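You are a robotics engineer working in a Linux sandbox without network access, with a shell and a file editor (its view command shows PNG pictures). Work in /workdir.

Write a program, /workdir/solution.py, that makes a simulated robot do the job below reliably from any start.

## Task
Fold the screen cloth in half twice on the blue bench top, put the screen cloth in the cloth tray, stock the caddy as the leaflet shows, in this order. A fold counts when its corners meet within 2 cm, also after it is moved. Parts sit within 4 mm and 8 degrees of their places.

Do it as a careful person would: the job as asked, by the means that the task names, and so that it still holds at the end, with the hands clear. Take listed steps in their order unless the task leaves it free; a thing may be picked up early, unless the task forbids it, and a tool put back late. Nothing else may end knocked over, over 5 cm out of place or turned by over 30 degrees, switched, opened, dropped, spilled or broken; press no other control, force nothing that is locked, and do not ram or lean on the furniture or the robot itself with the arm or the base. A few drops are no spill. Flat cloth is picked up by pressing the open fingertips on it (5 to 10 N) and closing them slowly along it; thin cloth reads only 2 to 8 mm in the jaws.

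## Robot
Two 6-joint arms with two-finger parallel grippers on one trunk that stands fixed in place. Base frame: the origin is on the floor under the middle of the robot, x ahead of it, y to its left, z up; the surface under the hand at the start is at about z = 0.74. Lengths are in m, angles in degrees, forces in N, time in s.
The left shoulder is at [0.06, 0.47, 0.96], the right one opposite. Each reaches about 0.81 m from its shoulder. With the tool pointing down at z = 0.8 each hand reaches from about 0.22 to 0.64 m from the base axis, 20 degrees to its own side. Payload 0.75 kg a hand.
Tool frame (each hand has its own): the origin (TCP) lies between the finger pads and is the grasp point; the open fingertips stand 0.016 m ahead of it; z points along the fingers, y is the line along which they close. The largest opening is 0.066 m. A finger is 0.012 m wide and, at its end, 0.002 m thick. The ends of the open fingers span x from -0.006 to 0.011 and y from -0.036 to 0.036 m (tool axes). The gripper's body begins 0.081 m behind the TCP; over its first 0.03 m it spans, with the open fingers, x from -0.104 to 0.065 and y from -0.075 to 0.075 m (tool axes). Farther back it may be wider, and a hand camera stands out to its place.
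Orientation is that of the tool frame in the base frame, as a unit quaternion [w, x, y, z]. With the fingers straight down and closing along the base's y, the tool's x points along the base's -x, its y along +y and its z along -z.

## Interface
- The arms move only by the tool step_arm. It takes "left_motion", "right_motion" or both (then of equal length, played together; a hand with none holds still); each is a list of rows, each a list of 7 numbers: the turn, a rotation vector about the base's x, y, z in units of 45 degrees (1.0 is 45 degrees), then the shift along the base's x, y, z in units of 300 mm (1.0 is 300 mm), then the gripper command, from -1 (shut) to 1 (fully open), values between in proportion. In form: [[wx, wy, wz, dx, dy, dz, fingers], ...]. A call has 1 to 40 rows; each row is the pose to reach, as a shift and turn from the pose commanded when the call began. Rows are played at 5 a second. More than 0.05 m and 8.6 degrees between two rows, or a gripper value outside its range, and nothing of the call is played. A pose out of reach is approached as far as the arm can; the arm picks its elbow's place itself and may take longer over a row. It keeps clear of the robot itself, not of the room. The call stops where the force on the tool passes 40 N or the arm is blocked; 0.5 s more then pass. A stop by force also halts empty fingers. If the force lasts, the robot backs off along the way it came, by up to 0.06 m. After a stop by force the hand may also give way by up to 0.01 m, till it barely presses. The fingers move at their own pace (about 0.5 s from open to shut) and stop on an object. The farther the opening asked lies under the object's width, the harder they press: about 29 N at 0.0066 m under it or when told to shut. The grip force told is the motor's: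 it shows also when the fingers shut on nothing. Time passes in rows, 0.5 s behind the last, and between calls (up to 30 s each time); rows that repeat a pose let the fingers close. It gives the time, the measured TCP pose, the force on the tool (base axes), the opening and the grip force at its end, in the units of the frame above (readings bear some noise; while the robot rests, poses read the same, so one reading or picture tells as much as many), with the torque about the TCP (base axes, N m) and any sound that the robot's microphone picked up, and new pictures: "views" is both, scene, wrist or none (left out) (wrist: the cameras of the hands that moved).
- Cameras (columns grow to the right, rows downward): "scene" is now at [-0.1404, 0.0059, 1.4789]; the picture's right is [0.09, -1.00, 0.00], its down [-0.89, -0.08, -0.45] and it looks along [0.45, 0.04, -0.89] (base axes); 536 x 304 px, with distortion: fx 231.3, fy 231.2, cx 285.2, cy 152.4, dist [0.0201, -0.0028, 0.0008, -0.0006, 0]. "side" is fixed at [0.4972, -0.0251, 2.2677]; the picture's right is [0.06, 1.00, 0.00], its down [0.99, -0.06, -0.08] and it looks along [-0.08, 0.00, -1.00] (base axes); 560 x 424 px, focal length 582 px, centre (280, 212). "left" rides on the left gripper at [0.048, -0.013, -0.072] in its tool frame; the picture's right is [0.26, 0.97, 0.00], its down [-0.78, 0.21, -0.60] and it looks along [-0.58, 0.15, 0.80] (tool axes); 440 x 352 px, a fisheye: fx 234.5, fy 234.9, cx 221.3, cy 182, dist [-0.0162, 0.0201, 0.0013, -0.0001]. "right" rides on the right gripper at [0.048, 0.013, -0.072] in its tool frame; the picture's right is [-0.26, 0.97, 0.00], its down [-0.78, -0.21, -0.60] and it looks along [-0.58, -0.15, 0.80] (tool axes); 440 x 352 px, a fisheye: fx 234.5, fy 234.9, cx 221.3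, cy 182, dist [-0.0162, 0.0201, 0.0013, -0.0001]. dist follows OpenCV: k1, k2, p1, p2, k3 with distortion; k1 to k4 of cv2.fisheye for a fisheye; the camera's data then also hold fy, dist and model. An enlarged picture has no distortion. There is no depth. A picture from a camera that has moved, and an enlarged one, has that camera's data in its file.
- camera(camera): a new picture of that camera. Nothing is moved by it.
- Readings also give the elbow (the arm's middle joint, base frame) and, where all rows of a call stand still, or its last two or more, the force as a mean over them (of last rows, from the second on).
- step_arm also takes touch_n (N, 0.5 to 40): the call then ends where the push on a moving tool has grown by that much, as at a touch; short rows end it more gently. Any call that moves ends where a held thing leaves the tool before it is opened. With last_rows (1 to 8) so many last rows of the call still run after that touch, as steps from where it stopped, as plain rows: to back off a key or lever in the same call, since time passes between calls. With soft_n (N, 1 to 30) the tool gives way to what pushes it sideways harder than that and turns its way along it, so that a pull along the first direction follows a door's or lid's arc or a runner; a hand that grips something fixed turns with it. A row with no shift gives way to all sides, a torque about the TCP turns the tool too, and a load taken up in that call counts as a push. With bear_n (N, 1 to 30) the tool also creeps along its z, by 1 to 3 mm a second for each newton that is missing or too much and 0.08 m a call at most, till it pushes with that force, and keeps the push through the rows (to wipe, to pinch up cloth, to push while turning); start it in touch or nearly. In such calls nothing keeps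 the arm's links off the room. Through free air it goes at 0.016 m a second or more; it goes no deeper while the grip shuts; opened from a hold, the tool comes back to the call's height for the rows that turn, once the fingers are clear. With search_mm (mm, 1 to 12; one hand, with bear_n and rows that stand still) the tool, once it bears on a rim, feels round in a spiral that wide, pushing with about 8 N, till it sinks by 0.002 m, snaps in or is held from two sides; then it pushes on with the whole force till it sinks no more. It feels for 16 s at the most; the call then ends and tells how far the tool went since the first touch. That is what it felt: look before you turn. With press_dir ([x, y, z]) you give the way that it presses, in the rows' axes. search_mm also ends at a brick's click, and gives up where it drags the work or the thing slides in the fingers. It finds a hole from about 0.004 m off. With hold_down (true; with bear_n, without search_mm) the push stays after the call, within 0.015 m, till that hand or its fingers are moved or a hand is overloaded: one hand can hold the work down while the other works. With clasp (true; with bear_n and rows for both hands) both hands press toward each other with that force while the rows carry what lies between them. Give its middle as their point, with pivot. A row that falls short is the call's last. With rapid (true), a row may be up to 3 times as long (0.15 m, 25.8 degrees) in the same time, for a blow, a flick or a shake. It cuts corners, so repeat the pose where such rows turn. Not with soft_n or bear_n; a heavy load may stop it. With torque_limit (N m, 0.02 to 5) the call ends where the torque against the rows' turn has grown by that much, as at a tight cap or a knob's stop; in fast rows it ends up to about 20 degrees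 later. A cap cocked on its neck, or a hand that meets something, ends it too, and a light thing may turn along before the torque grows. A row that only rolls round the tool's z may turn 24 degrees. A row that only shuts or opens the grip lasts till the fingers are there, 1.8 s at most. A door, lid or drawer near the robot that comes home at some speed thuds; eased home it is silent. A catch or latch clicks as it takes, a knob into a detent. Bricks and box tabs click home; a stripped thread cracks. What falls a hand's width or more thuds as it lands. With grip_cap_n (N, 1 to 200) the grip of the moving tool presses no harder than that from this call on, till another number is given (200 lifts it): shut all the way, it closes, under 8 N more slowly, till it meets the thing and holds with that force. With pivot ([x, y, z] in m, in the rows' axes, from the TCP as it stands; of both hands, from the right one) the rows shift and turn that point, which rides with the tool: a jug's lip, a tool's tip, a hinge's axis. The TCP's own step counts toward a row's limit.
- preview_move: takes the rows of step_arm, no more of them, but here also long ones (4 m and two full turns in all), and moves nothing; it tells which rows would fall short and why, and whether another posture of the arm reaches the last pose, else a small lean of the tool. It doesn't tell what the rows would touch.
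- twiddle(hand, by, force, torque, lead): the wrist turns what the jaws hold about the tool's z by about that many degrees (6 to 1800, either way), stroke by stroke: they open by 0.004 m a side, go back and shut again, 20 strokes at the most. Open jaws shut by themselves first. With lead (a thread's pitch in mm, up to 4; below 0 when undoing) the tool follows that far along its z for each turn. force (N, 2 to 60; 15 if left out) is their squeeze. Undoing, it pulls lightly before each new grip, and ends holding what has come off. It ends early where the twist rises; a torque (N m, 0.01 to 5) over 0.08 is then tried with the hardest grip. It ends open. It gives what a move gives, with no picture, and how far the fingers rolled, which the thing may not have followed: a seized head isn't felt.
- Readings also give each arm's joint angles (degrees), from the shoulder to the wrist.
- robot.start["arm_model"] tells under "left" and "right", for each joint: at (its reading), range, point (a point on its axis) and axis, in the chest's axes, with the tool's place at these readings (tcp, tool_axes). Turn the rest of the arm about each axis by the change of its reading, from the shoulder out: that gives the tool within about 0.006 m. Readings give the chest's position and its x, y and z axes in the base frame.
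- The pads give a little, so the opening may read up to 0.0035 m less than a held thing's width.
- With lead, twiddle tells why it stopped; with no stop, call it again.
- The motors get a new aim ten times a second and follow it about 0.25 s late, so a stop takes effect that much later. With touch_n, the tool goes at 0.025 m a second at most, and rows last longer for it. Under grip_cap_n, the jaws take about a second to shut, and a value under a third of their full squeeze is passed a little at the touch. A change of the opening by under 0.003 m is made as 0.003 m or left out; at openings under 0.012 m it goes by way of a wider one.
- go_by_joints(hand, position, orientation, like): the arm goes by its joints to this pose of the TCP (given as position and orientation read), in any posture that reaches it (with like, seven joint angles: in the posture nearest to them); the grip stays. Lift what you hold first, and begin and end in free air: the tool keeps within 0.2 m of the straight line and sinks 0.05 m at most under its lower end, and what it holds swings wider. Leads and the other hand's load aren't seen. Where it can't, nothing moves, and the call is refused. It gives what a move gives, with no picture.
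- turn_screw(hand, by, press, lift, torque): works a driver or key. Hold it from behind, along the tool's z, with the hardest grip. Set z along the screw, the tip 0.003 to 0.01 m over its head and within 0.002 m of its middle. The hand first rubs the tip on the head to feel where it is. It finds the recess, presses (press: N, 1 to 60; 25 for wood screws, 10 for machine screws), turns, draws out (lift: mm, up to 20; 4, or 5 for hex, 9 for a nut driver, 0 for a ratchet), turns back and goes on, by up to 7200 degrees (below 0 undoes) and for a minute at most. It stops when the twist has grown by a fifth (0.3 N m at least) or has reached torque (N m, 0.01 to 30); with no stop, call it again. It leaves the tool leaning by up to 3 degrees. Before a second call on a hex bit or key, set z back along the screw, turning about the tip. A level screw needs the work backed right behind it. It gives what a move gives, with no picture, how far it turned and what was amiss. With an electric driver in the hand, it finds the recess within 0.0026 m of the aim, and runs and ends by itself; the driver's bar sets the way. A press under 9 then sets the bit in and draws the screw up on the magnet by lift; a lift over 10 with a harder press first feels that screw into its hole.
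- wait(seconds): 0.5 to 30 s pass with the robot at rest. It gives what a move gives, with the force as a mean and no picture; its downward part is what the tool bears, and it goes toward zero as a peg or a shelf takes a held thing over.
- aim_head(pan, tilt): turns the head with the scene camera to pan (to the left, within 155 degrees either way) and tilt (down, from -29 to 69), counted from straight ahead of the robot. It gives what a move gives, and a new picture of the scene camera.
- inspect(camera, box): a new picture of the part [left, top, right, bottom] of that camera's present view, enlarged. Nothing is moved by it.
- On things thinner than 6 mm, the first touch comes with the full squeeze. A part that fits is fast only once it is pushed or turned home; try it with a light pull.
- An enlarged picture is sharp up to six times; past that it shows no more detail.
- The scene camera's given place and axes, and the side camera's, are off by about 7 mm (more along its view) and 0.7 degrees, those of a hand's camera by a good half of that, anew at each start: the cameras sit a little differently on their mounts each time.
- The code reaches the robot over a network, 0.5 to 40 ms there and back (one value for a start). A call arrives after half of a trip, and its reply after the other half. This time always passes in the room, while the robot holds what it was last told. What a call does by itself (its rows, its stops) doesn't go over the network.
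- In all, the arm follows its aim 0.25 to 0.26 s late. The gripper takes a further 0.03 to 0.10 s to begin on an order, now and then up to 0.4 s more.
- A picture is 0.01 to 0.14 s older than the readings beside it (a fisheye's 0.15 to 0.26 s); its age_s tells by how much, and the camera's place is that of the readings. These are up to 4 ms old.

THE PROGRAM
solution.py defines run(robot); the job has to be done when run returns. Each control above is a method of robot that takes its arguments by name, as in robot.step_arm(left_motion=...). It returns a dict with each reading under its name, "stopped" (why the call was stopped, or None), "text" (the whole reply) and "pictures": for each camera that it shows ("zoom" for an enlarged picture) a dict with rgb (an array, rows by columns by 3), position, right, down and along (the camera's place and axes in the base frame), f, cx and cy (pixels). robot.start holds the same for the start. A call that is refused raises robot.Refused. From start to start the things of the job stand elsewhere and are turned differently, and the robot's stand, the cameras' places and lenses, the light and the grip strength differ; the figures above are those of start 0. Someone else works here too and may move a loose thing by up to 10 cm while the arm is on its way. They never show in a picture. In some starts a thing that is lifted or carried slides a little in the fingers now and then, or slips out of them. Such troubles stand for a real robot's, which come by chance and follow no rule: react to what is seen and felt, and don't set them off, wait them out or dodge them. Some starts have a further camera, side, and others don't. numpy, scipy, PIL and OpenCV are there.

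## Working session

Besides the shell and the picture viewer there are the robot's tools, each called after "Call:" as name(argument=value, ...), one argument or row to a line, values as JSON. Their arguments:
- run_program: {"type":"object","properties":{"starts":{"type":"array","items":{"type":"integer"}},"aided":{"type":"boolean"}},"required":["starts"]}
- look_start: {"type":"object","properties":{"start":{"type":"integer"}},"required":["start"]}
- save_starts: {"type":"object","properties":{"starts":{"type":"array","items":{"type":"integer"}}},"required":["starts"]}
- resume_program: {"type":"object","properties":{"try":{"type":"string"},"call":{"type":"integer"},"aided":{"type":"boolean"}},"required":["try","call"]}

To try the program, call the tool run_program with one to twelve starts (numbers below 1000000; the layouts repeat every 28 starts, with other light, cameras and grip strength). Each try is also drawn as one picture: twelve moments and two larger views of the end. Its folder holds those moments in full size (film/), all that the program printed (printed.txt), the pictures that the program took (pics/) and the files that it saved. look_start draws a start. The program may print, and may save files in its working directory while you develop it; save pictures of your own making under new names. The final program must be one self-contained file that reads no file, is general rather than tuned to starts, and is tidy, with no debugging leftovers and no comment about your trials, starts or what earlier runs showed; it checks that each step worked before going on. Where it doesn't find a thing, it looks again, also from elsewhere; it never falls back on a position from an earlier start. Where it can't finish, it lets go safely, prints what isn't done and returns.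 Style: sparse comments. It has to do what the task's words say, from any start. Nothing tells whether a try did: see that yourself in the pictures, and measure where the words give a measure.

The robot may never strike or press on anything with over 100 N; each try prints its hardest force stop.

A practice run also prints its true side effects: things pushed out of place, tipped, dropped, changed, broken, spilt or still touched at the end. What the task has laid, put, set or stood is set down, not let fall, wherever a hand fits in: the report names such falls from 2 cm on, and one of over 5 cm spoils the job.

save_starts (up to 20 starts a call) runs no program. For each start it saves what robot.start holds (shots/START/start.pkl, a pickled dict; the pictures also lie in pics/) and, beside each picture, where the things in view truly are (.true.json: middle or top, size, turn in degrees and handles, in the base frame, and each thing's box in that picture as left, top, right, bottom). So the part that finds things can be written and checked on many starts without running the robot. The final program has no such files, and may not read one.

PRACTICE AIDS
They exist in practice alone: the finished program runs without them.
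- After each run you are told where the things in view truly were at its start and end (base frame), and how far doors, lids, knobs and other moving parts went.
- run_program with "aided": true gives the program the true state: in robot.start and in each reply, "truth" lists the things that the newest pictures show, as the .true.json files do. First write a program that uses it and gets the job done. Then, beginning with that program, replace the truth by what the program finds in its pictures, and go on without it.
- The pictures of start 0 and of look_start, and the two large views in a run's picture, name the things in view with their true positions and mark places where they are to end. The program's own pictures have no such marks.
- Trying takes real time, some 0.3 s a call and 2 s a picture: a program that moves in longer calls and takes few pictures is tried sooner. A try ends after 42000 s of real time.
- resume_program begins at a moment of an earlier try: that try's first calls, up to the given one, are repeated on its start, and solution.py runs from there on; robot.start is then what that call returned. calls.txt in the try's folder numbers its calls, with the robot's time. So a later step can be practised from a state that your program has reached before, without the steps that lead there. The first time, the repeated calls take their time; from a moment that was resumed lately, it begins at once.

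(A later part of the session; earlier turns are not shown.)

```bash
cd /workdir && cat src/a_base.py src/b_rig.py
```

```text
"""Fold the screen cloth twice, lay it in its tray and stock the cleaning caddy."""
import cv2
import numpy as np
from scipy.ndimage import gaussian_filter1d
from scipy.optimize import least_squares
from scipy.spatial import cKDTree
from scipy.spatial.transform import Rotation

HANDS = ("left", "right")
BENCH = 0.74
CLOTH_Z = BENCH + 0.001
CLOTH_SIDE = 0.30
TIP = 0.016
PAD_X = 0.003
FULL_GAP = 0.066
FRICTION = 4.5
STIFFNESS = 1300
UP = np.array([0.0, 0.0, 1.0])


class Failed(Exception):
    pass


def norm(v):
    return np.linalg.norm(v, axis=-1)


def unit(v):
    v = np.asarray(v, float)
    return v / (norm(v)[..., None] + 1e-12)


def left_of(v):
    return np.stack([-v[..., 1], v[..., 0]], -1)


def cross2(a, b):
    return a[..., 0] * b[..., 1] - a[..., 1] * b[..., 0]


def bearing(v):
    return np.degrees(np.arctan2(v[..., 1], v[..., 0]))


def toward(degrees):
    return np.stack([np.cos(np.radians(degrees)), np.sin(np.radians(degrees))], -1)


def wrap(degrees):
    return (degrees + 180) % 360 - 180


def at(xy, z):
    xy = np.asarray(xy, float)[..., :2]
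    return np.concatenate([xy, np.broadcast_to(z, xy.shape[:-1])[..., None]], -1)


def turn(v):
    return cv2.Rodrigues(np.asarray(v, float))[0]


def turn_of(R):
    return Rotation.from_matrix(R).as_rotvec()


def axes(pose):
    """A pose is x, y, z, heading of the tool's -x, tilt of the fingers toward it, roll."""
    h, t, r = np.radians(pose[3:6])
    return turn([0, 0, h]) @ turn([0, -t, 0]) @ turn([r, 0, 0]) @ np.diag([-1.0, 1.0, -1.0])


def pose_of(p, R):
    h, t, r = Rotation.from_matrix(R @ np.diag([-1.0, 1.0, -1.0])).as_euler("ZYX", degrees=True)
    return np.array([*p, h, -t, r])


def raised(pose, by):
    return np.asarray(pose, float) + [0, 0, by, 0, 0, 0]


def rigid_fit(a, b):
    """Angle in degrees and shift that lay the plane points a on b."""
    a0, b0 = a - a.mean(0), b - b.mean(0)
    angle = np.degrees(np.arctan2(cross2(a0, b0).sum(), (a0 * b0).sum()))
    return angle, b.mean(0) - spun(a.mean(0), angle)


def spun(xy, degrees):
    c, s = toward(degrees)
    return np.asarray(xy) @ np.array([[c, s], [-s, c]])


class View:
    """A picture with its lens; p and R are the camera's calibrated place and axes."""

    def __init__(self, picture, owner):
        self.owner = owner
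        self.rgb = np.asarray(picture["rgb"], np.float32)
        self.f = np.array([picture["f"], picture.get("fy", picture["f"])])
        self.centre = np.array([picture["cx"], picture["cy"]])
        self.lens, self.dist = picture.get("model"), picture.get("dist")
        R = Rotation.from_matrix(np.array([picture[k] for k in ("right", "down", "along")]).T).as_matrix()
        self.given = self.p, self.R = np.array(picture["position"], float), R
        self.size = np.array(self.rgb.shape[1::-1])

    def bend(self, d):
        x, y, z = d[..., 0], d[..., 1], d[..., 2]
        if self.lens == "fisheye":
            r = np.hypot(x, y) + 1e-12
            t = np.arctan2(r, z)
            return d[..., :2] * (t * np.polyval([*self.dist[::-1], 1], t * t) / r)[..., None]
        z = np.maximum(z, 1e-3)
        a, b = x / z, y / z
        if self.dist is None:
            return np.stack([a, b], -1)
        k1, k2, p1, p2, k3 = self.dist
        r2 = np.minimum(a * a + b * b, 4)
        m = 1 + r2 * (k1 + r2 * (k2 + r2 * k3))
        return np.stack([a * m + 2 * p1 * a * b + p2 * (r2 + 2 * a * a),
                         b * m + 2 * p2 * a * b + p1 * (r2 + 2 * b * b)], -1)

    def pixel(self, points):
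        return self.centre + self.f * self.bend((np.asarray(points) - self.p) @ self.R)

    def rays(self, pixels):
        want = (np.asarray(pixels, float) - self.centre) / self.f
        guess = want.copy()
        for _ in range(8):
            if self.lens == "fisheye":
                t = norm(guess)[..., None] + 1e-12
                d = np.concatenate([guess / t * np.sin(t), np.cos(t)], -1)
            else:
                d = at(guess, 1.0)
            guess += want - self.bend(d)
        return unit(d)

    def ground(self, pixels, z):
        return meet_level(self.p, self.R, self.rays(pixels), z)

    def shows(self, pixels, margin=2):
        return ((pixels >= margin) & (pixels < self.size - 1 - margin)).all(-1)


def meet_level(p, R, rays, z):
    d = rays @ R.T
    return p[:2] + d[..., :2] * ((z - p[2]) / np.minimum(d[..., 2], -1e-3))[..., None]


def sample(image, pixels, outside=0.0):
    flat = np.asarray(pixels, np.float32).reshape(-1, 2)
    n = len(flat)
    grid = np.concatenate([flat, np.zeros((1024 - n % 1024, 2), np.float32)]).reshape(-1, 1024, 2)
    out = cv2.remap(image, grid, None, cv2.INTER_LINEAR, borderValue=(outside,) * 4)
    return out.reshape((-1,) + image.shape[2:])[:n].reshape(pixels.shape[:-1] + image.shape[2:])


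def blur(image, sigma):
    return cv2.GaussianBlur(np.asarray(image, np.float32), (0, 0), sigma)


def disc(radius):
    return cv2.getStructuringElement(cv2.MORPH_ELLIPSE, (2 * radius + 1,) * 2)


def grown(mask, radius):
    change = cv2.dilate if radius > 0 else cv2.erode
    return change(mask.astype(np.uint8), disc(abs(radius))) > 0


class Arm:
    JOINTS = [0, 1, 3, 4, 5, 6]
    PLAY = np.radians([0.15, 0.85, 0.4, 0.12, 0.28, 0.1])
    REACH = 0.592

    def __init__(self, start, hand):
        model, chest = start["arm_model"][hand], np.array(start["chest position"])
        self.home = np.radians(model["at"])[self.JOINTS]
        self.range = np.radians(model["range"])[self.JOINTS]
        self.points = np.array(model["point"])[self.JOINTS] + chest
        self.dirs = unit(np.array(model["axis"])[self.JOINTS])
        self.tcp = np.array(model["tcp"]) + chest
        self.tool = Rotation.from_matrix(np.array(model["tool_axes"]).T).as_matrix()
        self.shoulder = self.points[1]
        self.hand_length = norm(self.tcp - self.points[4])
        self.slack = np.zeros(6)
        self.order = float(np.clip(start[hand + "_finger_gap"], 0, FULL_GAP))

    def chain(self, q):
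        R, t, points, dirs = np.eye(3), np.zeros(3), [], []
        for point, axis, angle in zip(self.points, self.dirs, q - self.home):
            points.append(R @ point + t)
            dirs.append(R @ axis)
            Q = turn(dirs[-1] * angle)
            R, t = Q @ R, Q @ (t - points[-1]) + points[-1]
        return R @ self.tcp + t, R @ self.tool, np.array(points), np.array(dirs)

    def forward(self, q):
        return self.chain(q)[:2]

    def inverse(self, p, R, q, reach=REACH + 0.012):
        wrist = p - R[:, 2] * self.hand_length - self.shoulder
        p = p - unit(wrist) * max(0.0, norm(wrist) - reach)
        for _ in range(40):
            here, now, points, dirs = self.chain(q)
            miss = np.r_[p - here, turn_of(R @ now.T)]
            if np.abs(miss).max() < 2e-5:
                break
            J = np.c_[np.cross(dirs, here - points), dirs].T
            step = np.linalg.solve(J.T @ J + 1e-6 * np.eye(6), J.T @ miss)
            q = q + step / max(1.0, np.abs(step).max() / 0.3)
        return q

    def stretch(self, pose):
        return norm(pose[:3] - axes(pose)[:, 2] * self.hand_length - self.shoulder)

    def outward(self, xy):
        return bearing(np.asarray(xy)[..., :2] - self.shoulder[:2])

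    def unwound(self, pose):
        """The same pose, its heading counted the way that the wrist can roll to it."""
        pose = np.array(pose, float)
        out = self.outward(pose)
        pose[3] = out + wrap(pose[3] - out)
        return pose


class Calibration:
    """Errors of the scene camera, the joints and the hand cameras, fitted to all that was seen."""
    SPAN = {"scene": slice(0, 6), "left": slice(6, 21), "right": slice(21, 36)}
    HAND_SPREAD = np.r_[[0.005] * 3, np.radians([0.4] * 3 + [1.5, 1, 1, 3, 3, 2]), [0.008] * 3]
    SPREAD = np.r_[[0.009] * 3, np.radians([0.7] * 3), HAND_SPREAD, HAND_SPREAD]

    def __init__(self, arms):
        self.arms, self.x, self.terms = arms, np.zeros(36), []

    def joint_error(self, hand, x=None):
        x = (self.x if x is None else x)[self.SPAN[hand]]
        arm = self.arms[hand]
        return x[6:12], x[12:] + arm.tcp - arm.forward(arm.home + x[6:12])[0]

    def carried(self, hand, q, p, R, x=None):
        """Where something truly is that the readings at joints q put at p, R."""
        offset, shift = self.joint_error(hand, x)
        (a, A), (b, B) = self.arms[hand].forward(q), self.arms[hand].forward(q + offset)
        return B @ A.T @ (p - a) + b + shift, B @ A.T @ R

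    def mounted(self, view, x):
        (p, R), error = view.given, x[self.SPAN[view.owner]]
        return p + R @ error[:3], R @ turn(error[3:6])

    def camera(self, view, x):
        p, R = self.mounted(view, x)
        return (p, R) if view.owner == "scene" else self.carried(view.owner, view.q, p, R, x)

    def place(self, view):
        view.p, view.R = self.camera(view, self.x)
        if view.owner != "scene":
            view.tool = self.carried(view.owner, view.q, *view.read_tool)
        return view

    def add_tips(self, view, tips, pixels):
        p, R = view.read_tool
        points, rays = p + tips @ R.T, view.rays(pixels)

        def miss(x):
            c, C = self.mounted(view, x)
            return np.cross(unit((points - c) @ C), rays)[:, :2].ravel() / 0.004
        self.terms.append(((view.owner,), miss))

    def add_shared(self, view, pixels, scene, scene_pixels, z, spread, across=None):
        """Points on a level that both views show; with across, only that direction is known."""
        rays, scene_rays = view.rays(pixels), scene.rays(scene_pixels)

        def miss(x):
            d = meet_level(*self.camera(view, x), rays, z) - meet_level(*self.camera(scene, x), scene_rays, z)
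            return (d.ravel() if across is None else (d * across).sum(1)) / spread
        self.terms.append(((view.owner, "scene"), miss))

    def add_pattern(self, view, pixels, pattern, z, spread):
        rays = view.rays(pixels)

        def miss(x):
            seen = meet_level(*self.camera(view, x), rays, z)
            angle, shift = rigid_fit(pattern, seen)
            return (spun(pattern, angle) + shift - seen).ravel() / spread
        self.terms.append(((view.owner,), miss))

    def add_touch(self, hand, q, tip, z):
        self.terms.append(((hand,), lambda x: (self.carried(hand, q, tip, np.eye(3), x)[0][2:] - z) / 0.0015))

    def solve(self, rounds=4):
        for _ in range(rounds):
            H, g = np.eye(36), self.x / self.SPREAD
            for owners, miss in self.terms:
                r = miss(self.x)
                J = np.zeros((len(r), 36))
                for i in np.concatenate([np.arange(36)[self.SPAN[o]] for o in owners]):
                    x = self.x.copy()
                    x[i] += 1e-3 * self.SPREAD[i]
                    J[:, i] = (miss(x) - r) / 1e-3
                w = 1 / (1 + (r / 1.5) ** 2)
                H, g = H + J.T @ (J * w[:, None]), g + J.T @ (r * w)
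            self.x = self.x - np.linalg.solve(H, g) * self.SPREAD


class Rig:
    """The robot in calibrated poses, with the play of its joints taken up."""

    def __init__(self, robot):
        self.robot, self.reading = robot, dict(robot.start)
        self.arms = {hand: Arm(robot.start, hand) for hand in HANDS}
        self.calibration = Calibration(self.arms)
        self.whole = View(robot.start["pictures"]["scene"], "scene")

    def note(self, reply):
        self.reading.update(reply)
        return reply

    def read_tool(self, hand):
        w, x, y, z = self.reading[hand + "_orientation"]
        return np.array(self.reading[hand + "_position"]), Rotation.from_quat([x, y, z, w]).as_matrix()

    def joints(self, hand):
        rough = np.radians(self.reading[hand + "_joint angles"])[Arm.JOINTS]
        return self.arms[hand].inverse(*self.read_tool(hand), rough)

    def pose(self, hand):
        true = self.calibration.carried(hand, self.joints(hand), *self.read_tool(hand))
        return self.arms[hand].unwound(pose_of(*true))

    def gap(self, hand):
        return self.reading[hand + "_finger_gap"]

    def aim_head(self, pan, tilt):
        self.whole = View(self.note(self.robot.aim_head(pan=pan, tilt=tilt))["pictures"]["scene"], "scene")

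    def scene(self):
        self.whole = View(self.robot.camera(camera="scene")["pictures"]["scene"], "scene")
        return self.calibration.place(self.whole)

    def zoom(self, points):
        """An enlarged scene picture that holds these points."""
        pixels = self.calibration.place(self.whole).pixel(np.reshape(points, (-1, 3)))
        size = self.whole.size
        half = size / 2 * np.clip(((np.ptp(pixels, axis=0) + 6) / size).max(), 1 / 6, 1)
        middle = np.clip((pixels.min(0) + pixels.max(0)) / 2, half, size - half)
        box = [int(v) for v in np.r_[middle - half, middle + half]]
        return self.calibration.place(View(self.robot.inspect(camera="scene", box=box)["pictures"]["zoom"], "scene"))

    def wrist(self, hand, box=None):
        if box is None:
            view = View(self.robot.camera(camera=hand)["pictures"][hand], hand)
        else:
            view = View(self.robot.inspect(camera=hand, box=[int(v) for v in box])["pictures"]["zoom"], hand)
        view.q, view.read_tool, view.gap = self.joints(hand), self.read_tool(hand), self.gap(hand)
        return self.calibration.place(view)

    def move(self, paths, gaps=None, pace=0.03, rest=1, **options):
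        """Leads each hand through its poses, all in step; False if the way was cut short."""
        paths = {h: np.array([self.pose(h)] + [self.arms[h].unwound(p) for p in np.reshape(path, (-1, 6))])
                 for h, path in paths.items()}
        length = np.max([np.maximum(norm(np.diff(p[:, :3], axis=0)) / pace, norm(np.diff(p[:, 3:], axis=0)) / 5.5)
                         for p in paths.values()], axis=0)
        marks = np.concatenate([k + np.linspace(0, 1, int(n) + 2)[1:] for k, n in enumerate(length)])
        marks = np.r_[marks, [marks[-1]] * rest]
        for hand, gap in (gaps or {}).items():
            self.arms[hand].order = gap
        for part in np.array_split(marks, (len(marks) + 39) // 40):
            motions, aims = {}, {}
            for hand, path in paths.items():
                poses = np.array([np.interp(part, np.arange(len(path)), column) for column in path.T]).T
                motions[hand + "_motion"], aims[hand] = self.rows(hand, poses)
            reply = self.note(self.robot.step_arm(**motions, **options))
            for hand, aim in aims.items():
                self.arms[hand].slack = np.clip(aim - self.joints(hand), -Arm.PLAY, Arm.PLAY)
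            if reply["stopped"]:
                return False
        return True

    def rows(self, hand, poses):
        arm, q, rows = self.arms[hand], self.joints(hand), []
        offset, shift = self.calibration.joint_error(hand)
        slack = arm.slack
        p0, R0 = arm.forward(q + slack)
        step = np.zeros(6)
        for pose in poses:
            q_next = arm.inverse(pose[:3] - shift, axes(pose), q + offset, Arm.REACH + 0.003) - offset
            slack, q = np.clip(slack + 8 * (q_next - q), -Arm.PLAY, Arm.PLAY), q_next
            p, R = arm.forward(q + slack)
            want = np.r_[turn_of(R @ R0.T), p - p0]
            change = np.r_[turn_of(turn(want[:3]) @ turn(step[:3]).T), want[3:] - step[3:]]
            change /= max(1.0, norm(change[:3]) / np.radians(8.4), norm(change[3:]) / 0.049)
            step = np.r_[turn_of(turn(change[:3]) @ turn(step[:3])), step[3:] + change[3:]]
            rows.append([*(step[:3] / (np.pi / 4)).tolist(), *(step[3:] / 0.3).tolist(), self.jaws(arm.order)])
        return rows, q + slack

    @staticmethod
    def jaws(gap):
        return float(np.clip(2 * gap / FULL_GAP - 1, -1, 1))

    def arrive(self, goals, gaps=None, drop=0.035, out=0.016):
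        """Comes down to the poses aslant, so that no joint turns back and the last step is followed exactly."""
        away = {}
        for hand, goal in goals.items():
            way = toward(self.arms[hand].outward(goal))
            away[hand] = np.r_[out * (0.4 * left_of(way) - way), drop, 0, 0, 0]
        if not (self.move({hand: goal + away[hand] for hand, goal in goals.items()}, gaps)
                and self.move({hand: goal + 0.4 * away[hand] for hand, goal in goals.items()}, pace=0.012)):
            return False
        return self.push({hand: self.steps_to(hand, goal, 2) for hand, goal in goals.items()})

    def steps_to(self, hand, goal, count):
        pose = self.pose(hand)
        step = np.r_[np.degrees(turn_of(axes(goal) @ axes(pose).T)), goal[:3] - pose[:3]]
        return [[*(step * min(1, k / count)), self.arms[hand].order] for k in range(1, count + 2)]

    def push(self, steps, **options):
        """Plain rows of turn (degrees), shift and opening, which keep whatever the hand bears on."""
        motions, aims = {}, {}
        for hand, rows in steps.items():
            arm, q, rows = self.arms[hand], self.joints(hand), np.reshape(rows, (-1, 7))
            motions[hand + "_motion"] = [[*(r[:3] / 45).tolist(), *(r[3:6] / 0.3).tolist(), self.jaws(r[6])] for r in rows]
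            p, R = arm.forward(q + arm.slack)
            aims[hand] = arm.inverse(p + rows[-1, 3:6], turn(np.radians(rows[-1, :3])) @ R, q + arm.slack)
            arm.order = rows[-1, 6]
        stopped = self.note(self.robot.step_arm(**motions, **options))["stopped"]
        for hand, aim in aims.items():
            self.arms[hand].slack = (aim - self.joints(hand)) * ("force" not in (stopped or ""))
        return not stopped

    def press(self, goals, force=6.0):
        """Lowers the hands till they bear on what lies under them; True if all do."""
        falling = dict(goals)
        for _ in range(14):
            before, steps = {h: self.pose(h) for h in falling}, {}
            for hand, goal in falling.items():
                missing = FRICTION + force - self.reading[hand + "_force"][2]
                step = np.clip(before[hand][2] - goal[2], 0, 0.012) + np.clip(missing / STIFFNESS, 0.001, 0.003)
                level = np.degrees(turn_of(axes(goal) @ axes(before[hand]).T)) * [0.5, 0.5, 0]
                steps[hand] = [*np.clip(level, -0.5, 0.5), 0, 0, -step, self.arms[hand].order]
            if not self.push(steps):
                return False
            for hand, row in steps.items():
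                stalled = before[hand][2] - self.pose(hand)[2] < -0.6 * row[5]
                if stalled and self.reading[hand + "_force"][2] > FRICTION + force - 1:
                    del falling[hand]
            if not falling:
                return True
        return False

    def grip(self, gaps, rows=1, rest=0, **options):
        motions = {}
        for hand, gap in gaps.items():
            steps = np.r_[np.linspace(self.arms[hand].order, gap, rows + 1)[1:], [gap] * rest]
            motions[hand + "_motion"] = [[0.0] * 6 + [self.jaws(g)] for g in steps]
            self.arms[hand].order = gap
        return self.note(self.robot.step_arm(**motions, **options))
```

```bash
cd /workdir && cat src/c_see.py src/c_room.py exp/d_cloth.py
```

```text
FINGER_RIM = np.array([[0.0108, 0.0068, 0.005], [0.0082, 0.0005, TIP], [-0.0023, 0.0, TIP], [-0.0062, 0.001, 0.005]])


def find_tips(views):
    """The outer corners of the two open fingertips: tool points and their pixels."""
    view = views[-1]
    (p, R), (c, C) = view.read_tool, view.given
    light = blur(np.log(np.max([v.rgb.max(2) for v in views], axis=0) + 20), 0.7)
    shifts = np.stack(np.meshgrid(*[np.arange(-24, 24.1, 0.5)] * 2), -1).reshape(-1, 2)
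    tips, pixels = [], []
    for side in (-1, 1):
        rim = (FINGER_RIM + [0, view.gap / 2, 0]) * [1, side, 1]
        rim_pixels = view.centre + view.f * view.bend((p + rim @ R.T - c) @ C)
        score = 0
        for a, b in zip(rim_pixels[:-1], rim_pixels[1:]):
            out = left_of(unit(b - a)) * -np.sign(cross2(b - a, rim_pixels.mean(0) - a))
            line = np.linspace(a, b, 10)[1:-1] + shifts[:, None]
            score = score + np.minimum(sample(light, line + 1.2 * out) - sample(light, line - 1.2 * out), 0.8).mean(1)
        if score.max() < 0.8:
            return None
        tips.append(rim[1])
        pixels.append(rim_pixels[1] + shifts[score.argmax()])
    return np.array(tips), np.array(pixels)


def yellow(rgb):
    r, g, b = np.moveaxis(rgb, -1, 0)
    return (g - b > 0.2 * g + 12) & (g > 0.64 * r) & (g < 1.08 * r) & (r > 0.42 * np.percentile(r, 97))


def blue(rgb):
    r, g, b = np.moveaxis(rgb, -1, 0)
    return (b - r > 0.3 * b + 6) & (b > 1.1 * g) & (g > 1.1 * r)


def largest(mask):
    count, labels, stats, _ = cv2.connectedComponentsWithStats(mask.astype(np.uint8))
    return labels == 1 + stats[1:, cv2.CC_STAT_AREA].argmax() if count > 1 else np.zeros_like(mask, bool)


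def cloth_rim(view, mask=None):
    """Pixels where the cloth borders on the bench, and their outward directions."""
    rgb = blur(view.rgb, 0.8)
    mask = largest(yellow(rgb)) if mask is None else mask
    contours = cv2.findContours(mask.astype(np.uint8), cv2.RETR_EXTERNAL, cv2.CHAIN_APPROX_NONE)[0]
    if not contours:
        return np.zeros((0, 2)), np.zeros((0, 2))
    rim = gaussian_filter1d(max(contours, key=len)[:, 0].astype(float), 1.5, axis=0, mode="wrap")
    out = left_of(unit(np.roll(rim, -3, 0) - np.roll(rim, 3, 0)))
    steps = np.arange(-4, 4.1, 0.25)
    across = sample(rgb[..., 0] - rgb[..., 2], rim[:, None] + out[:, None] * steps[:, None])
    inner, outer = across[:, :4].mean(1, keepdims=True), across[:, -4:].mean(1, keepdims=True)
    share = np.clip((across - outer) / np.maximum(inner - outer, 1), 0, 1).mean(1)
    good = (sample(blue(rgb).astype(np.float32), rim + 4 * out) > 0.9) & view.shows(rim, 6)
    return (rim + out * (8.25 * share - 4.125)[:, None])[good], out[good]


def rim_on_bench(view, pixels, out):
    points = view.ground(pixels, CLOTH_Z)
    along = unit(view.ground(pixels + left_of(out), CLOTH_Z) - points)
    normals = left_of(along)
    return points, normals * np.sign((normals * (view.ground(pixels + out, CLOTH_Z) - points)).sum(1))[:, None]


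def match_rim(rig, view, scene):
    """Ties a hand camera to the scene camera by the cloth's rim; False if they do not agree."""
    calibration = rig.calibration
    scene_pixels, scene_out = cloth_rim(scene)
    pixels, out = cloth_rim(view)
    if min(len(pixels), len(scene_pixels)) < 60:
        return False
    known, known_normals = rim_on_bench(calibration.place(scene), scene_pixels, scene_out)
    keep = np.linspace(0, len(pixels) - 1, 60).astype(int)
    pixels, out = pixels[keep], out[keep]
    tree = cKDTree(np.c_[known, 0.04 * known_normals])
    before = calibration.x.copy(), list(calibration.terms)
    for reach, spread in ((0.06, 0.02), (0.025, 0.008), (0.012, 0.003)):
        points, normals = rim_on_bench(calibration.place(view), pixels, out)
        distance, nearest = tree.query(np.c_[points, 0.04 * normals])
        good = distance < reach
        if good.sum() < 20:
            calibration.x, calibration.terms = before
            return False
        calibration.terms = list(before[1])
        calibration.add_shared(view, pixels[good], scene, scene_pixels[nearest[good]], CLOTH_Z, spread,
                               known_normals[nearest[good]])
        calibration.solve(2)
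    calibration.place(scene)
    return True


def quad_corners(points, normals):
    """Corners, anticlockwise, of the four-sided rim; None if a side is missing."""
    if len(points) < 40:
        return None
    angle = np.degrees(np.angle(np.exp(4j * np.radians(bearing(normals))).sum())) / 4
    sides = []
    for out in toward(angle + np.array([0, 90, 180, 270])):
        side = points[normals @ out > 0.85]
        if len(side) < 8:
            return None
        sides.append((out, side[np.abs(side @ out - np.median(side @ out)) < 0.02]))
    corners = []
    for pair in zip(sides, sides[1:] + sides[:1]):
        corner = sum(out * np.median(side @ out) for out, side in pair)
        for _ in range(2):
            lines = []
            for out, side in pair:
                if len(side) < 5:
                    return None
                far = norm(side - corner)
                near = side[far < max(0.07, 2.5 * far.min())].astype(np.float32)
                dx, dy, x, y = cv2.fitLine(near if len(near) > 4 else side.astype(np.float32), cv2.DIST_L1, 0, 1e-4, 1e-3)[:, 0]
                lines.append(([-dy, dx], dx * y - dy * x))
            corner = np.linalg.lstsq(*map(np.array, zip(*lines)), rcond=None)[0]
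        corners.append(corner)
    return np.array(corners, float)


def block(low, high, step=0.016):
    sides = [np.linspace(a, b, int(np.ceil((b - a) / step)) + 1) for a, b in zip(low, high)]
    return np.stack(np.meshgrid(*sides), -1).reshape(-1, 3)


FINGER = np.array([[TIP, 0.006, 0.002], [-0.007, 0.013, 0.012], [-0.027, 0.020, 0.022], [-0.037, 0.024, 0.026],
                   [-0.050, 0.030, 0.028], [-0.075, 0.022, 0.028]])
BODY = {hand: np.vstack([block([-0.022, -0.077, -0.074], [0.022, 0.077, -0.074]),
                         block([-0.037, -0.077, -0.094], [0.033, 0.077, -0.094]),
                         block([0.041, y - 0.014, -0.097], [0.069, y + 0.014, -0.069], 0.028),
                         block([-0.115, -0.022, -0.14], [-0.06, 0.022, -0.097], 0.028),
                         *[at(0.037 * toward(np.arange(0, 360, 45)), z) for z in (-0.12, -0.15, -0.18)]])
        for hand, y in zip(HANDS, (-0.016, 0.016))}


def hand_points(hand, gap):
    """Points on the hand's outside, in its tool frame."""
    levels = np.arange(TIP, -0.076, -0.0113)
    wide, thick = (np.interp(-levels, -FINGER[:, 0], FINGER[:, k]) for k in (1, 2))
    fingers = [np.c_[PAD_X + x * wide, side * (gap / 2 + y * thick), levels]
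               for side in (-1, 1) for x, y in ((-1, 0.2), (-1, 1), (0, 1), (1, 1), (1, 0.2))]
    return np.vstack([*fingers, BODY[hand]])


class Solid:
    """An upright box with rounded corners; without sides it is a cylinder."""

    def __init__(self, centre, top, sides=(0, 0), radius=0.0, angle=0.0):
        self.centre, self.top, self.angle = np.array(centre[:2], float), top, angle
        self.half, self.radius = np.array(sides) / 2, radius

    def distance(self, points):
        out = np.abs(spun(points[..., :2] - self.centre, -self.angle)) - self.half
        beside = norm(np.maximum(out, 0)) + np.minimum(out.max(-1), 0) - self.radius
        above = points[..., 2] - self.top
        return np.hypot(np.maximum(beside, 0), np.maximum(above, 0)) + np.minimum(np.maximum(beside, above), 0)


TRUNK = Solid((0, 0), 0.84, (0.36, 1.4))


def clearance(points, solids):
    return min([0.1] + [solid.distance(points).min() for solid in solids])


def swept(hand, poses, gap):
    points = hand_points(hand, gap)
    return np.vstack([points @ axes(pose).T + pose[:3] for pose in poses])


HALF = CLOTH_SIDE / 2
EASY_REACH = 0.582


def fingers_at(arm, xy, z, heading, lean=0.0, tilt=0.0):
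    """The pose with the fingertips at a point, tilted no more than the reach asks; lean tips the wrist leftward."""
    for tilt in np.arange(tilt, 41, 2.5):
        R = turn(at(toward(heading) * -np.radians(lean), 0)) @ axes([0, 0, 0, heading, tilt, 0])
        pose = pose_of(at(xy, z + 0.005 * np.sin(np.radians(tilt))) - R @ [PAD_X, 0, TIP], R)
        if arm.stretch(pose) < EASY_REACH:
            break
    return pose


class Frame:
    """Plane axes of the folded cloth: u along the strip toward the tray, v toward its closed edge."""

    def __init__(self, origin, angle):
        self.origin, self.angle = np.array(origin[:2], float), angle
        self.u = toward(angle)
        self.v = left_of(self.u)

    def xy(self, s, t=0.0):
        return self.origin + np.multiply.outer(s, self.u) + np.multiply.outer(t, self.v)

    def local(self, xy):
        return spun(np.asarray(xy)[..., :2] - self.origin, -self.angle)


def hanging(rig, middle, z, angle, span=CLOTH_SIDE - 0.036):
    """Both hands at the ends of the cloth's middle line."""
    return {hand: fingers_at(rig.arms[hand], middle + toward(angle) * side * span / 2, z, angle + 90 + 90 * side)
            for hand, side in zip(HANDS, (1, -1))}


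LAYING = np.array([[-0.105, 0.175], [-0.100, 0.150], [-0.075, 0.125], [0.0, 0.065], [0.050, 0.028], [0.075, 0.014]])


def left_at(rig, frame, s, t, z, lean=0.0):
    return fingers_at(rig.arms["left"], frame.xy(s, t), z, frame.angle - 90, lean, 5.0)


def strip_merit(rig, frame, solids, edge):
    """The least clearance of cloth and hands for the folds at this place, less a toll for long reaches."""
    outline = frame.xy(*block([-HALF, -0.08, 0], [HALF, 0.075, 0], 0.02)[:, :2].T)
    room = [clearance(at(outline, CLOTH_Z), solids) + 0.005, outline[:, 0].min() - edge + 0.02]
    if min(room) < 0.005:
        return min(room) - 1
    lays = [hanging(rig, frame.xy(0, t), BENCH + z, frame.angle) for t, z in LAYING[[0, 3, 5]]]
    steps = [("left", 0.064, [left_at(rig, frame, s, t, BENCH, lean) for s, t, lean in (
        (0.027 - HALF, 0, -2), (HALF - 0.016, -0.04, 2), (HALF - 0.026, 0, 4))]),
        ("left", 0.03, [left_at(rig, frame, HALF - s, 0, BENCH + z, 25) for s, z in ((0.06, 0.018), (0.03, 0.04))])]
    steps += [(hand, 0.05, [lay[hand] for lay in lays]) for hand in HANDS]
    toll = 0
    for hand, gap, poses in steps:
        room.append(clearance(swept(hand, poses, gap), solids))
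        toll += max(0, max(pose[4] for pose in poses) - 12) ** 2 * 3e-5 + max(0, max(map(rig.arms[hand].stretch, poses)) - EASY_REACH)
    return min(*room, 0.03) - toll


def plan_strip(rig, near, solids, edge):
    def merit(place):
        return strip_merit(rig, Frame(place[:2], place[2]), solids, edge)
    places = block([0.32, near[1] - 0.09, 0], [0.5, near[1] + 0.09, 0], 0.03)
    found = [max((place + [0, 0, angle] for place in places), key=merit) for angle in (30, 42, 54, 66, 78)]
    for step in (0.015, 0.008, 0.004):
        changes = block([-1] * 3, [1] * 3, 1) * [step, step, 400 * step]
        found = [max(place + changes, key=merit) for place in found]
    best = max(found, key=merit)
    return Frame(best[:2], best[2]), merit(best)


def touch_down(rig, poses, gap, force):
    rig.arrive({hand: raised(pose, 0.009) for hand, pose in poses.items()}, dict.fromkeys(poses, gap))
    log("  miss", *[1000 * (tip_of(pose) - tip_of(rig.pose(hand))) for hand, pose in poses.items()])
    return rig.press(poses, force)


def rake(rig, way, gap, to=0.0, lead=0.0, roll=0.0, rows=8, cap=20):
    """Closes the left hand so that its rear finger strokes along way while the other stays."""
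    steps = []
    for part in np.r_[np.arange(1, rows + 1) / rows, 1, 1]:
        tip = at(-left_of(way), 0) * roll * part
        shift = at(way * ((gap - to) / 2 * part + lead * min(1, 3 * part)), 0) + np.cross(np.radians(tip), TIP * UP)
        steps.append([*tip, *shift, gap + (to - gap) * part])
    return rig.push({"left": steps}, grip_cap_n=cap)


def tip_of(pose):
    return pose[:3] + axes(pose) @ [PAD_X, 0, TIP]


def follow(rig, stops, span, **options):
    poses = [hanging(rig, *stop, span) for stop in stops]
    return rig.move({hand: [pose[hand] for pose in poses] for hand in HANDS}, **options)


def pinch(rig, poses, gap, force, spy=lambda tag: 0):
    """Presses the fingertips on the cloth and closes them, one hand after the other."""
    touch_down(rig, poses, gap, force)
    spy("touch")
    for hand in poses:
        for rows in (6, 1, 1):
            if not rig.grip({hand: 0.0}, rows=rows, rest=2, grip_cap_n=20)["stopped"]:
                break
            rig.press({hand: poses[hand]}, force - 3)


def pinch_line(rig, left, right, gap=0.04, force=7, slack=0.01, spy=lambda tag: 0):
    """Pinches the cloth 18 mm inside both points and lifts it a little; gives the middle, angle and span to carry it by."""
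    middle, angle, span = (left + right) / 2, bearing(left - right), norm(left - right) - 0.036
    pinch(rig, hanging(rig, middle, CLOTH_Z, angle, span), gap, force, spy)
    spy("shut")
    span = norm(tip_of(rig.pose("left")) - tip_of(rig.pose("right"))) - slack
    slacken(rig, angle, slack)
    return middle, angle, span


def slacken(rig, angle, slack):
    rig.push({hand: [[0, 0, 0, *toward(angle) * side * slack / 2 * k, z, 0] for k, z in ((0.6, 0.005), (1, 0.012), (1, 0.02))]
              for hand, side in zip(HANDS, (-1, 1))})


def put_back(rig, middle, angle, span, gap):
    follow(rig, [(middle, BENCH + 0.006, angle)], span, pace=0.008)
    rig.grip(dict.fromkeys(HANDS, gap), rows=4, grip_cap_n=200)
    follow(rig, [(middle, BENCH + 0.06, angle)], span)


def first_fold(rig, left, right, frame, way=1, slack=0.01, taut=True, spy=lambda tag: 0, **how):
    laying = LAYING * [way, 1]
    middle, angle, span = pinch_line(rig, left, right, slack=slack, spy=spy, **how)
    if min(map(rig.gap, HANDS)) < 0.001:
        return put_back(rig, middle, angle, span, 0.04)
    follow(rig, [(middle, BENCH + z, angle) for z in (0.04, 0.1, 0.175)], span, pace=0.015)
    gaps = [rig.gap(hand) for hand in HANDS]
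    over = frame.xy(0, laying[0, 0])
    follow(rig, [(middle + (over - middle) * k, BENCH + 0.175, angle + (frame.angle - angle) * k)
                 for k in np.linspace(0.2, 1, 5)], span, pace=0.02, rest=4)
    spy("hang")
    follow(rig, [(frame.xy(0, t), BENCH + z, frame.angle) for t, z in laying[1:-1]], span, pace=0.012, rest=0)
    span += slack * taut
    follow(rig, [(frame.xy(0, laying[-1, 0]), BENCH + laying[-1, 1], frame.angle)], span, pace=0.008)
    rig.grip(dict.fromkeys(HANDS, 0.05), rows=3, grip_cap_n=200)
    follow(rig, [(frame.xy(0, laying[-1, 0]), BENCH + z, frame.angle) for z in (0.06, 0.16)], span)
    return gaps


def spread_out(rig, left, right, frame):
    """Lifts the cloth by two points 3 cm inside one edge and lays it flat round the frame's origin."""
    for gap, force in ((0.04, 5), (0.036, 7), (0.042, 5), (0.038, 8)):
        middle, angle, span = pinch_line(rig, left, right, gap, force)
        log("P", gap, force, [rig.gap(hand) for hand in HANDS])
        if all(0.001 < rig.gap(hand) < 0.0033 for hand in HANDS):
            break
        put_back(rig, middle, angle, span, gap)
    else:
        return None
    over = frame.xy(0, HALF)
    follow(rig, [(middle + (over - middle) * k, BENCH + z, angle + (frame.angle - angle) * k)
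                 for k, z in ((0, 0.04), (0.3, 0.15), (0.7, 0.26), (1, 0.30))], span, pace=0.02, rest=6)
    gaps = [rig.gap(hand) for hand in HANDS]
    follow(rig, [(frame.xy(0, t), BENCH + z, frame.angle)
                 for t, z in ((HALF + 0.01, 0.27), (0.13, 0.24), (0, 0.125), (-0.095, 0.035), (-0.115, 0.014))], span, pace=0.015)
    rig.grip(dict.fromkeys(HANDS, 0.03), rows=3, grip_cap_n=200)
    follow(rig, [(frame.xy(0, t), BENCH + z, frame.angle) for t, z in ((-0.125, 0.03), (-0.11, 0.08), (-0.06, 0.16))], span, pace=0.015)
    return gaps


def draw_top(rig, frame, s, t, by, gap=0.05, force=5):
    """Draws the top layer along u with one finger, while the other stands on the bench beyond s."""
    touch_down(rig, {"left": left_at(rig, frame, s + 0.016 - gap / 2, t, CLOTH_Z + 0.002, 2.5)}, gap, force)
    rake(rig, frame.u, gap, gap - by, 0.003, 0.5, 4, 200)
    rig.move({"left": raised(rig.pose("left"), 0.04)}, pace=0.012)


def take_end(rig, frame, s, t, side, roll=2, ramp=2, lead=0.010, force=4, off=0.005, gap=0.064):
    """Gathers all layers at the end s; side is 1 at the end toward u and -1 at the other."""
    pose = left_at(rig, frame, s + side * (off - gap / 2), t, CLOTH_Z + 0.001, side * roll)
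    rig.move({"left": raised(pose, 0.08)}, {"left": gap})
    touch_down(rig, {"left": pose}, gap, force)
    if not rake(rig, -side * frame.u, gap, 0.0, lead, ramp):
        rig.grip({"left": 0.0}, rest=2)
    rig.push({"left": [[0, 0, 0, 0, 0, z, 0] for z in (0.004, 0.008, 0.012, 0.012)]})
    if rig.gap("left") > 0.0072:
        g = rig.gap("left")
        rig.grip({"left": 0.0}, rest=3, grip_cap_n=200)
        log("T squeeze", g, rig.gap("left"), rig.reading["left_grip_force"])
    return frame.local(rig.pose("left")[:3] + axes(rig.pose("left")) @ [PAD_X, 0, TIP])


def turn_over(rig, frame, held, goal, lean=25, peak=0.105, low=0.018):
    (s0, t0), (s1, t1) = held, goal

    def at_(s, z, share):
        return left_at(rig, frame, s, np.interp(s, [s0, s1 - 0.05], [t0, t1]), BENCH + z, lean * share)
    rig.move({"left": [at_(s0 + 0.01, 0.035, 0), at_(s0 + 0.045, 0.075, 0.2), at_((s0 + s1) / 2, peak, 0.5)]}, pace=0.015)
    gap = rig.gap("left")
    rig.move({"left": [at_(s1 - 0.05, 0.075, 0.8), at_(s1 - 0.015, low + 0.017, 1), at_(s1, low, 1)]}, pace=0.012)
    rig.move({"left": at_(s1 + 0.006, low + 0.008, 1)}, {"left": 0.03}, pace=0.003, grip_cap_n=200)
    rig.move({"left": [at_(s1 + 0.03, 0.04, 1), at_(s1 + 0.06, 0.09, 1)]}, pace=0.008)
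    return gap


def carry_over(rig, frame, held, goal, height=0.075):
    """Draws the packet from held, in frame, to the origin of the frame goal."""
    start, floor = frame.xy(*held), BENCH + 0.005
    stops = [(start + frame.u * 0.01, BENCH + 0.04, 0), (start + (goal.origin - start) * 0.2, BENCH + height, 0.4),
             (goal.xy(-0.1), BENCH + height, 1), (goal.xy(-0.03), floor + 0.04, 1), (goal.origin, floor + 0.016, 1)]
    rig.move({"left": [left_at(rig, Frame(xy, frame.angle + (goal.angle - frame.angle) * k), 0, 0, z)
                       for xy, z, k in stops]}, pace=0.012)
    gap = rig.gap("left")
    rig.grip({"left": 0.03}, rows=4, rest=2, grip_cap_n=200)
    rig.move({"left": raised(rig.pose("left"), 0.1)}, pace=0.015)
    return gap




def hang_strip(rig, frame, held, goal):
    start = frame.xy(*held)
    stops = [(start - frame.u * 0.01, 0.05, 0), (start + (goal.xy(0.005) - start) * 0.5, 0.17, 0.5), (goal.xy(0.005), 0.305, 1)]
    rig.move({"left": [left_at(rig, Frame(xy, frame.angle + (goal.angle - frame.angle) * k), 0, 0, BENCH + z)
                       for xy, z, k in stops]}, pace=0.015, rest=10)


def lay_half(rig, goal, length, over=0.0, lead=0.02):
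    """Lays the free half of the hanging strip from the origin of goal on, against u."""
    laid = HALF + over
    rig.move({"left": [left_at(rig, goal, s, 0, BENCH + z) for s, z in (
        (0.005, length + 0.012), (-0.015, length - 0.002), (-0.03 - lead, length - 0.03), (-laid - lead, length - laid + 0.005))]},
        pace=0.012, rest=2)


def lay_back(rig, frame, s, t, low=0.012, opening=0.064):
    """Brings the held end back to s over the lower half and lets the gathered end unroll."""
    here = frame.local(tip_of(rig.pose("left")))
    rig.move({"left": [left_at(rig, frame, s + ds, t + (here[1] - t) * k, BENCH + z) for ds, z, k in (
        (-0.075, 0.095, 0.5), (-0.035, 0.07, 0), (-0.012, 0.04, 0), (0, low, 0))]}, pace=0.012, rest=2)
    shot(rig, "held", frame.xy(s - 0.02, t), 0.11)
    unroll(rig, frame.u, opening)


def unroll(rig, way, opening):
    rig.push({"left": [[0, 0, 0, *way * opening / 2 * k, 0, opening * k] for k in np.r_[np.arange(1, 9) / 8, 1, 1]]}, grip_cap_n=200)
    rig.move({"left": raised(rig.pose("left"), 0.08)}, pace=0.015)
```

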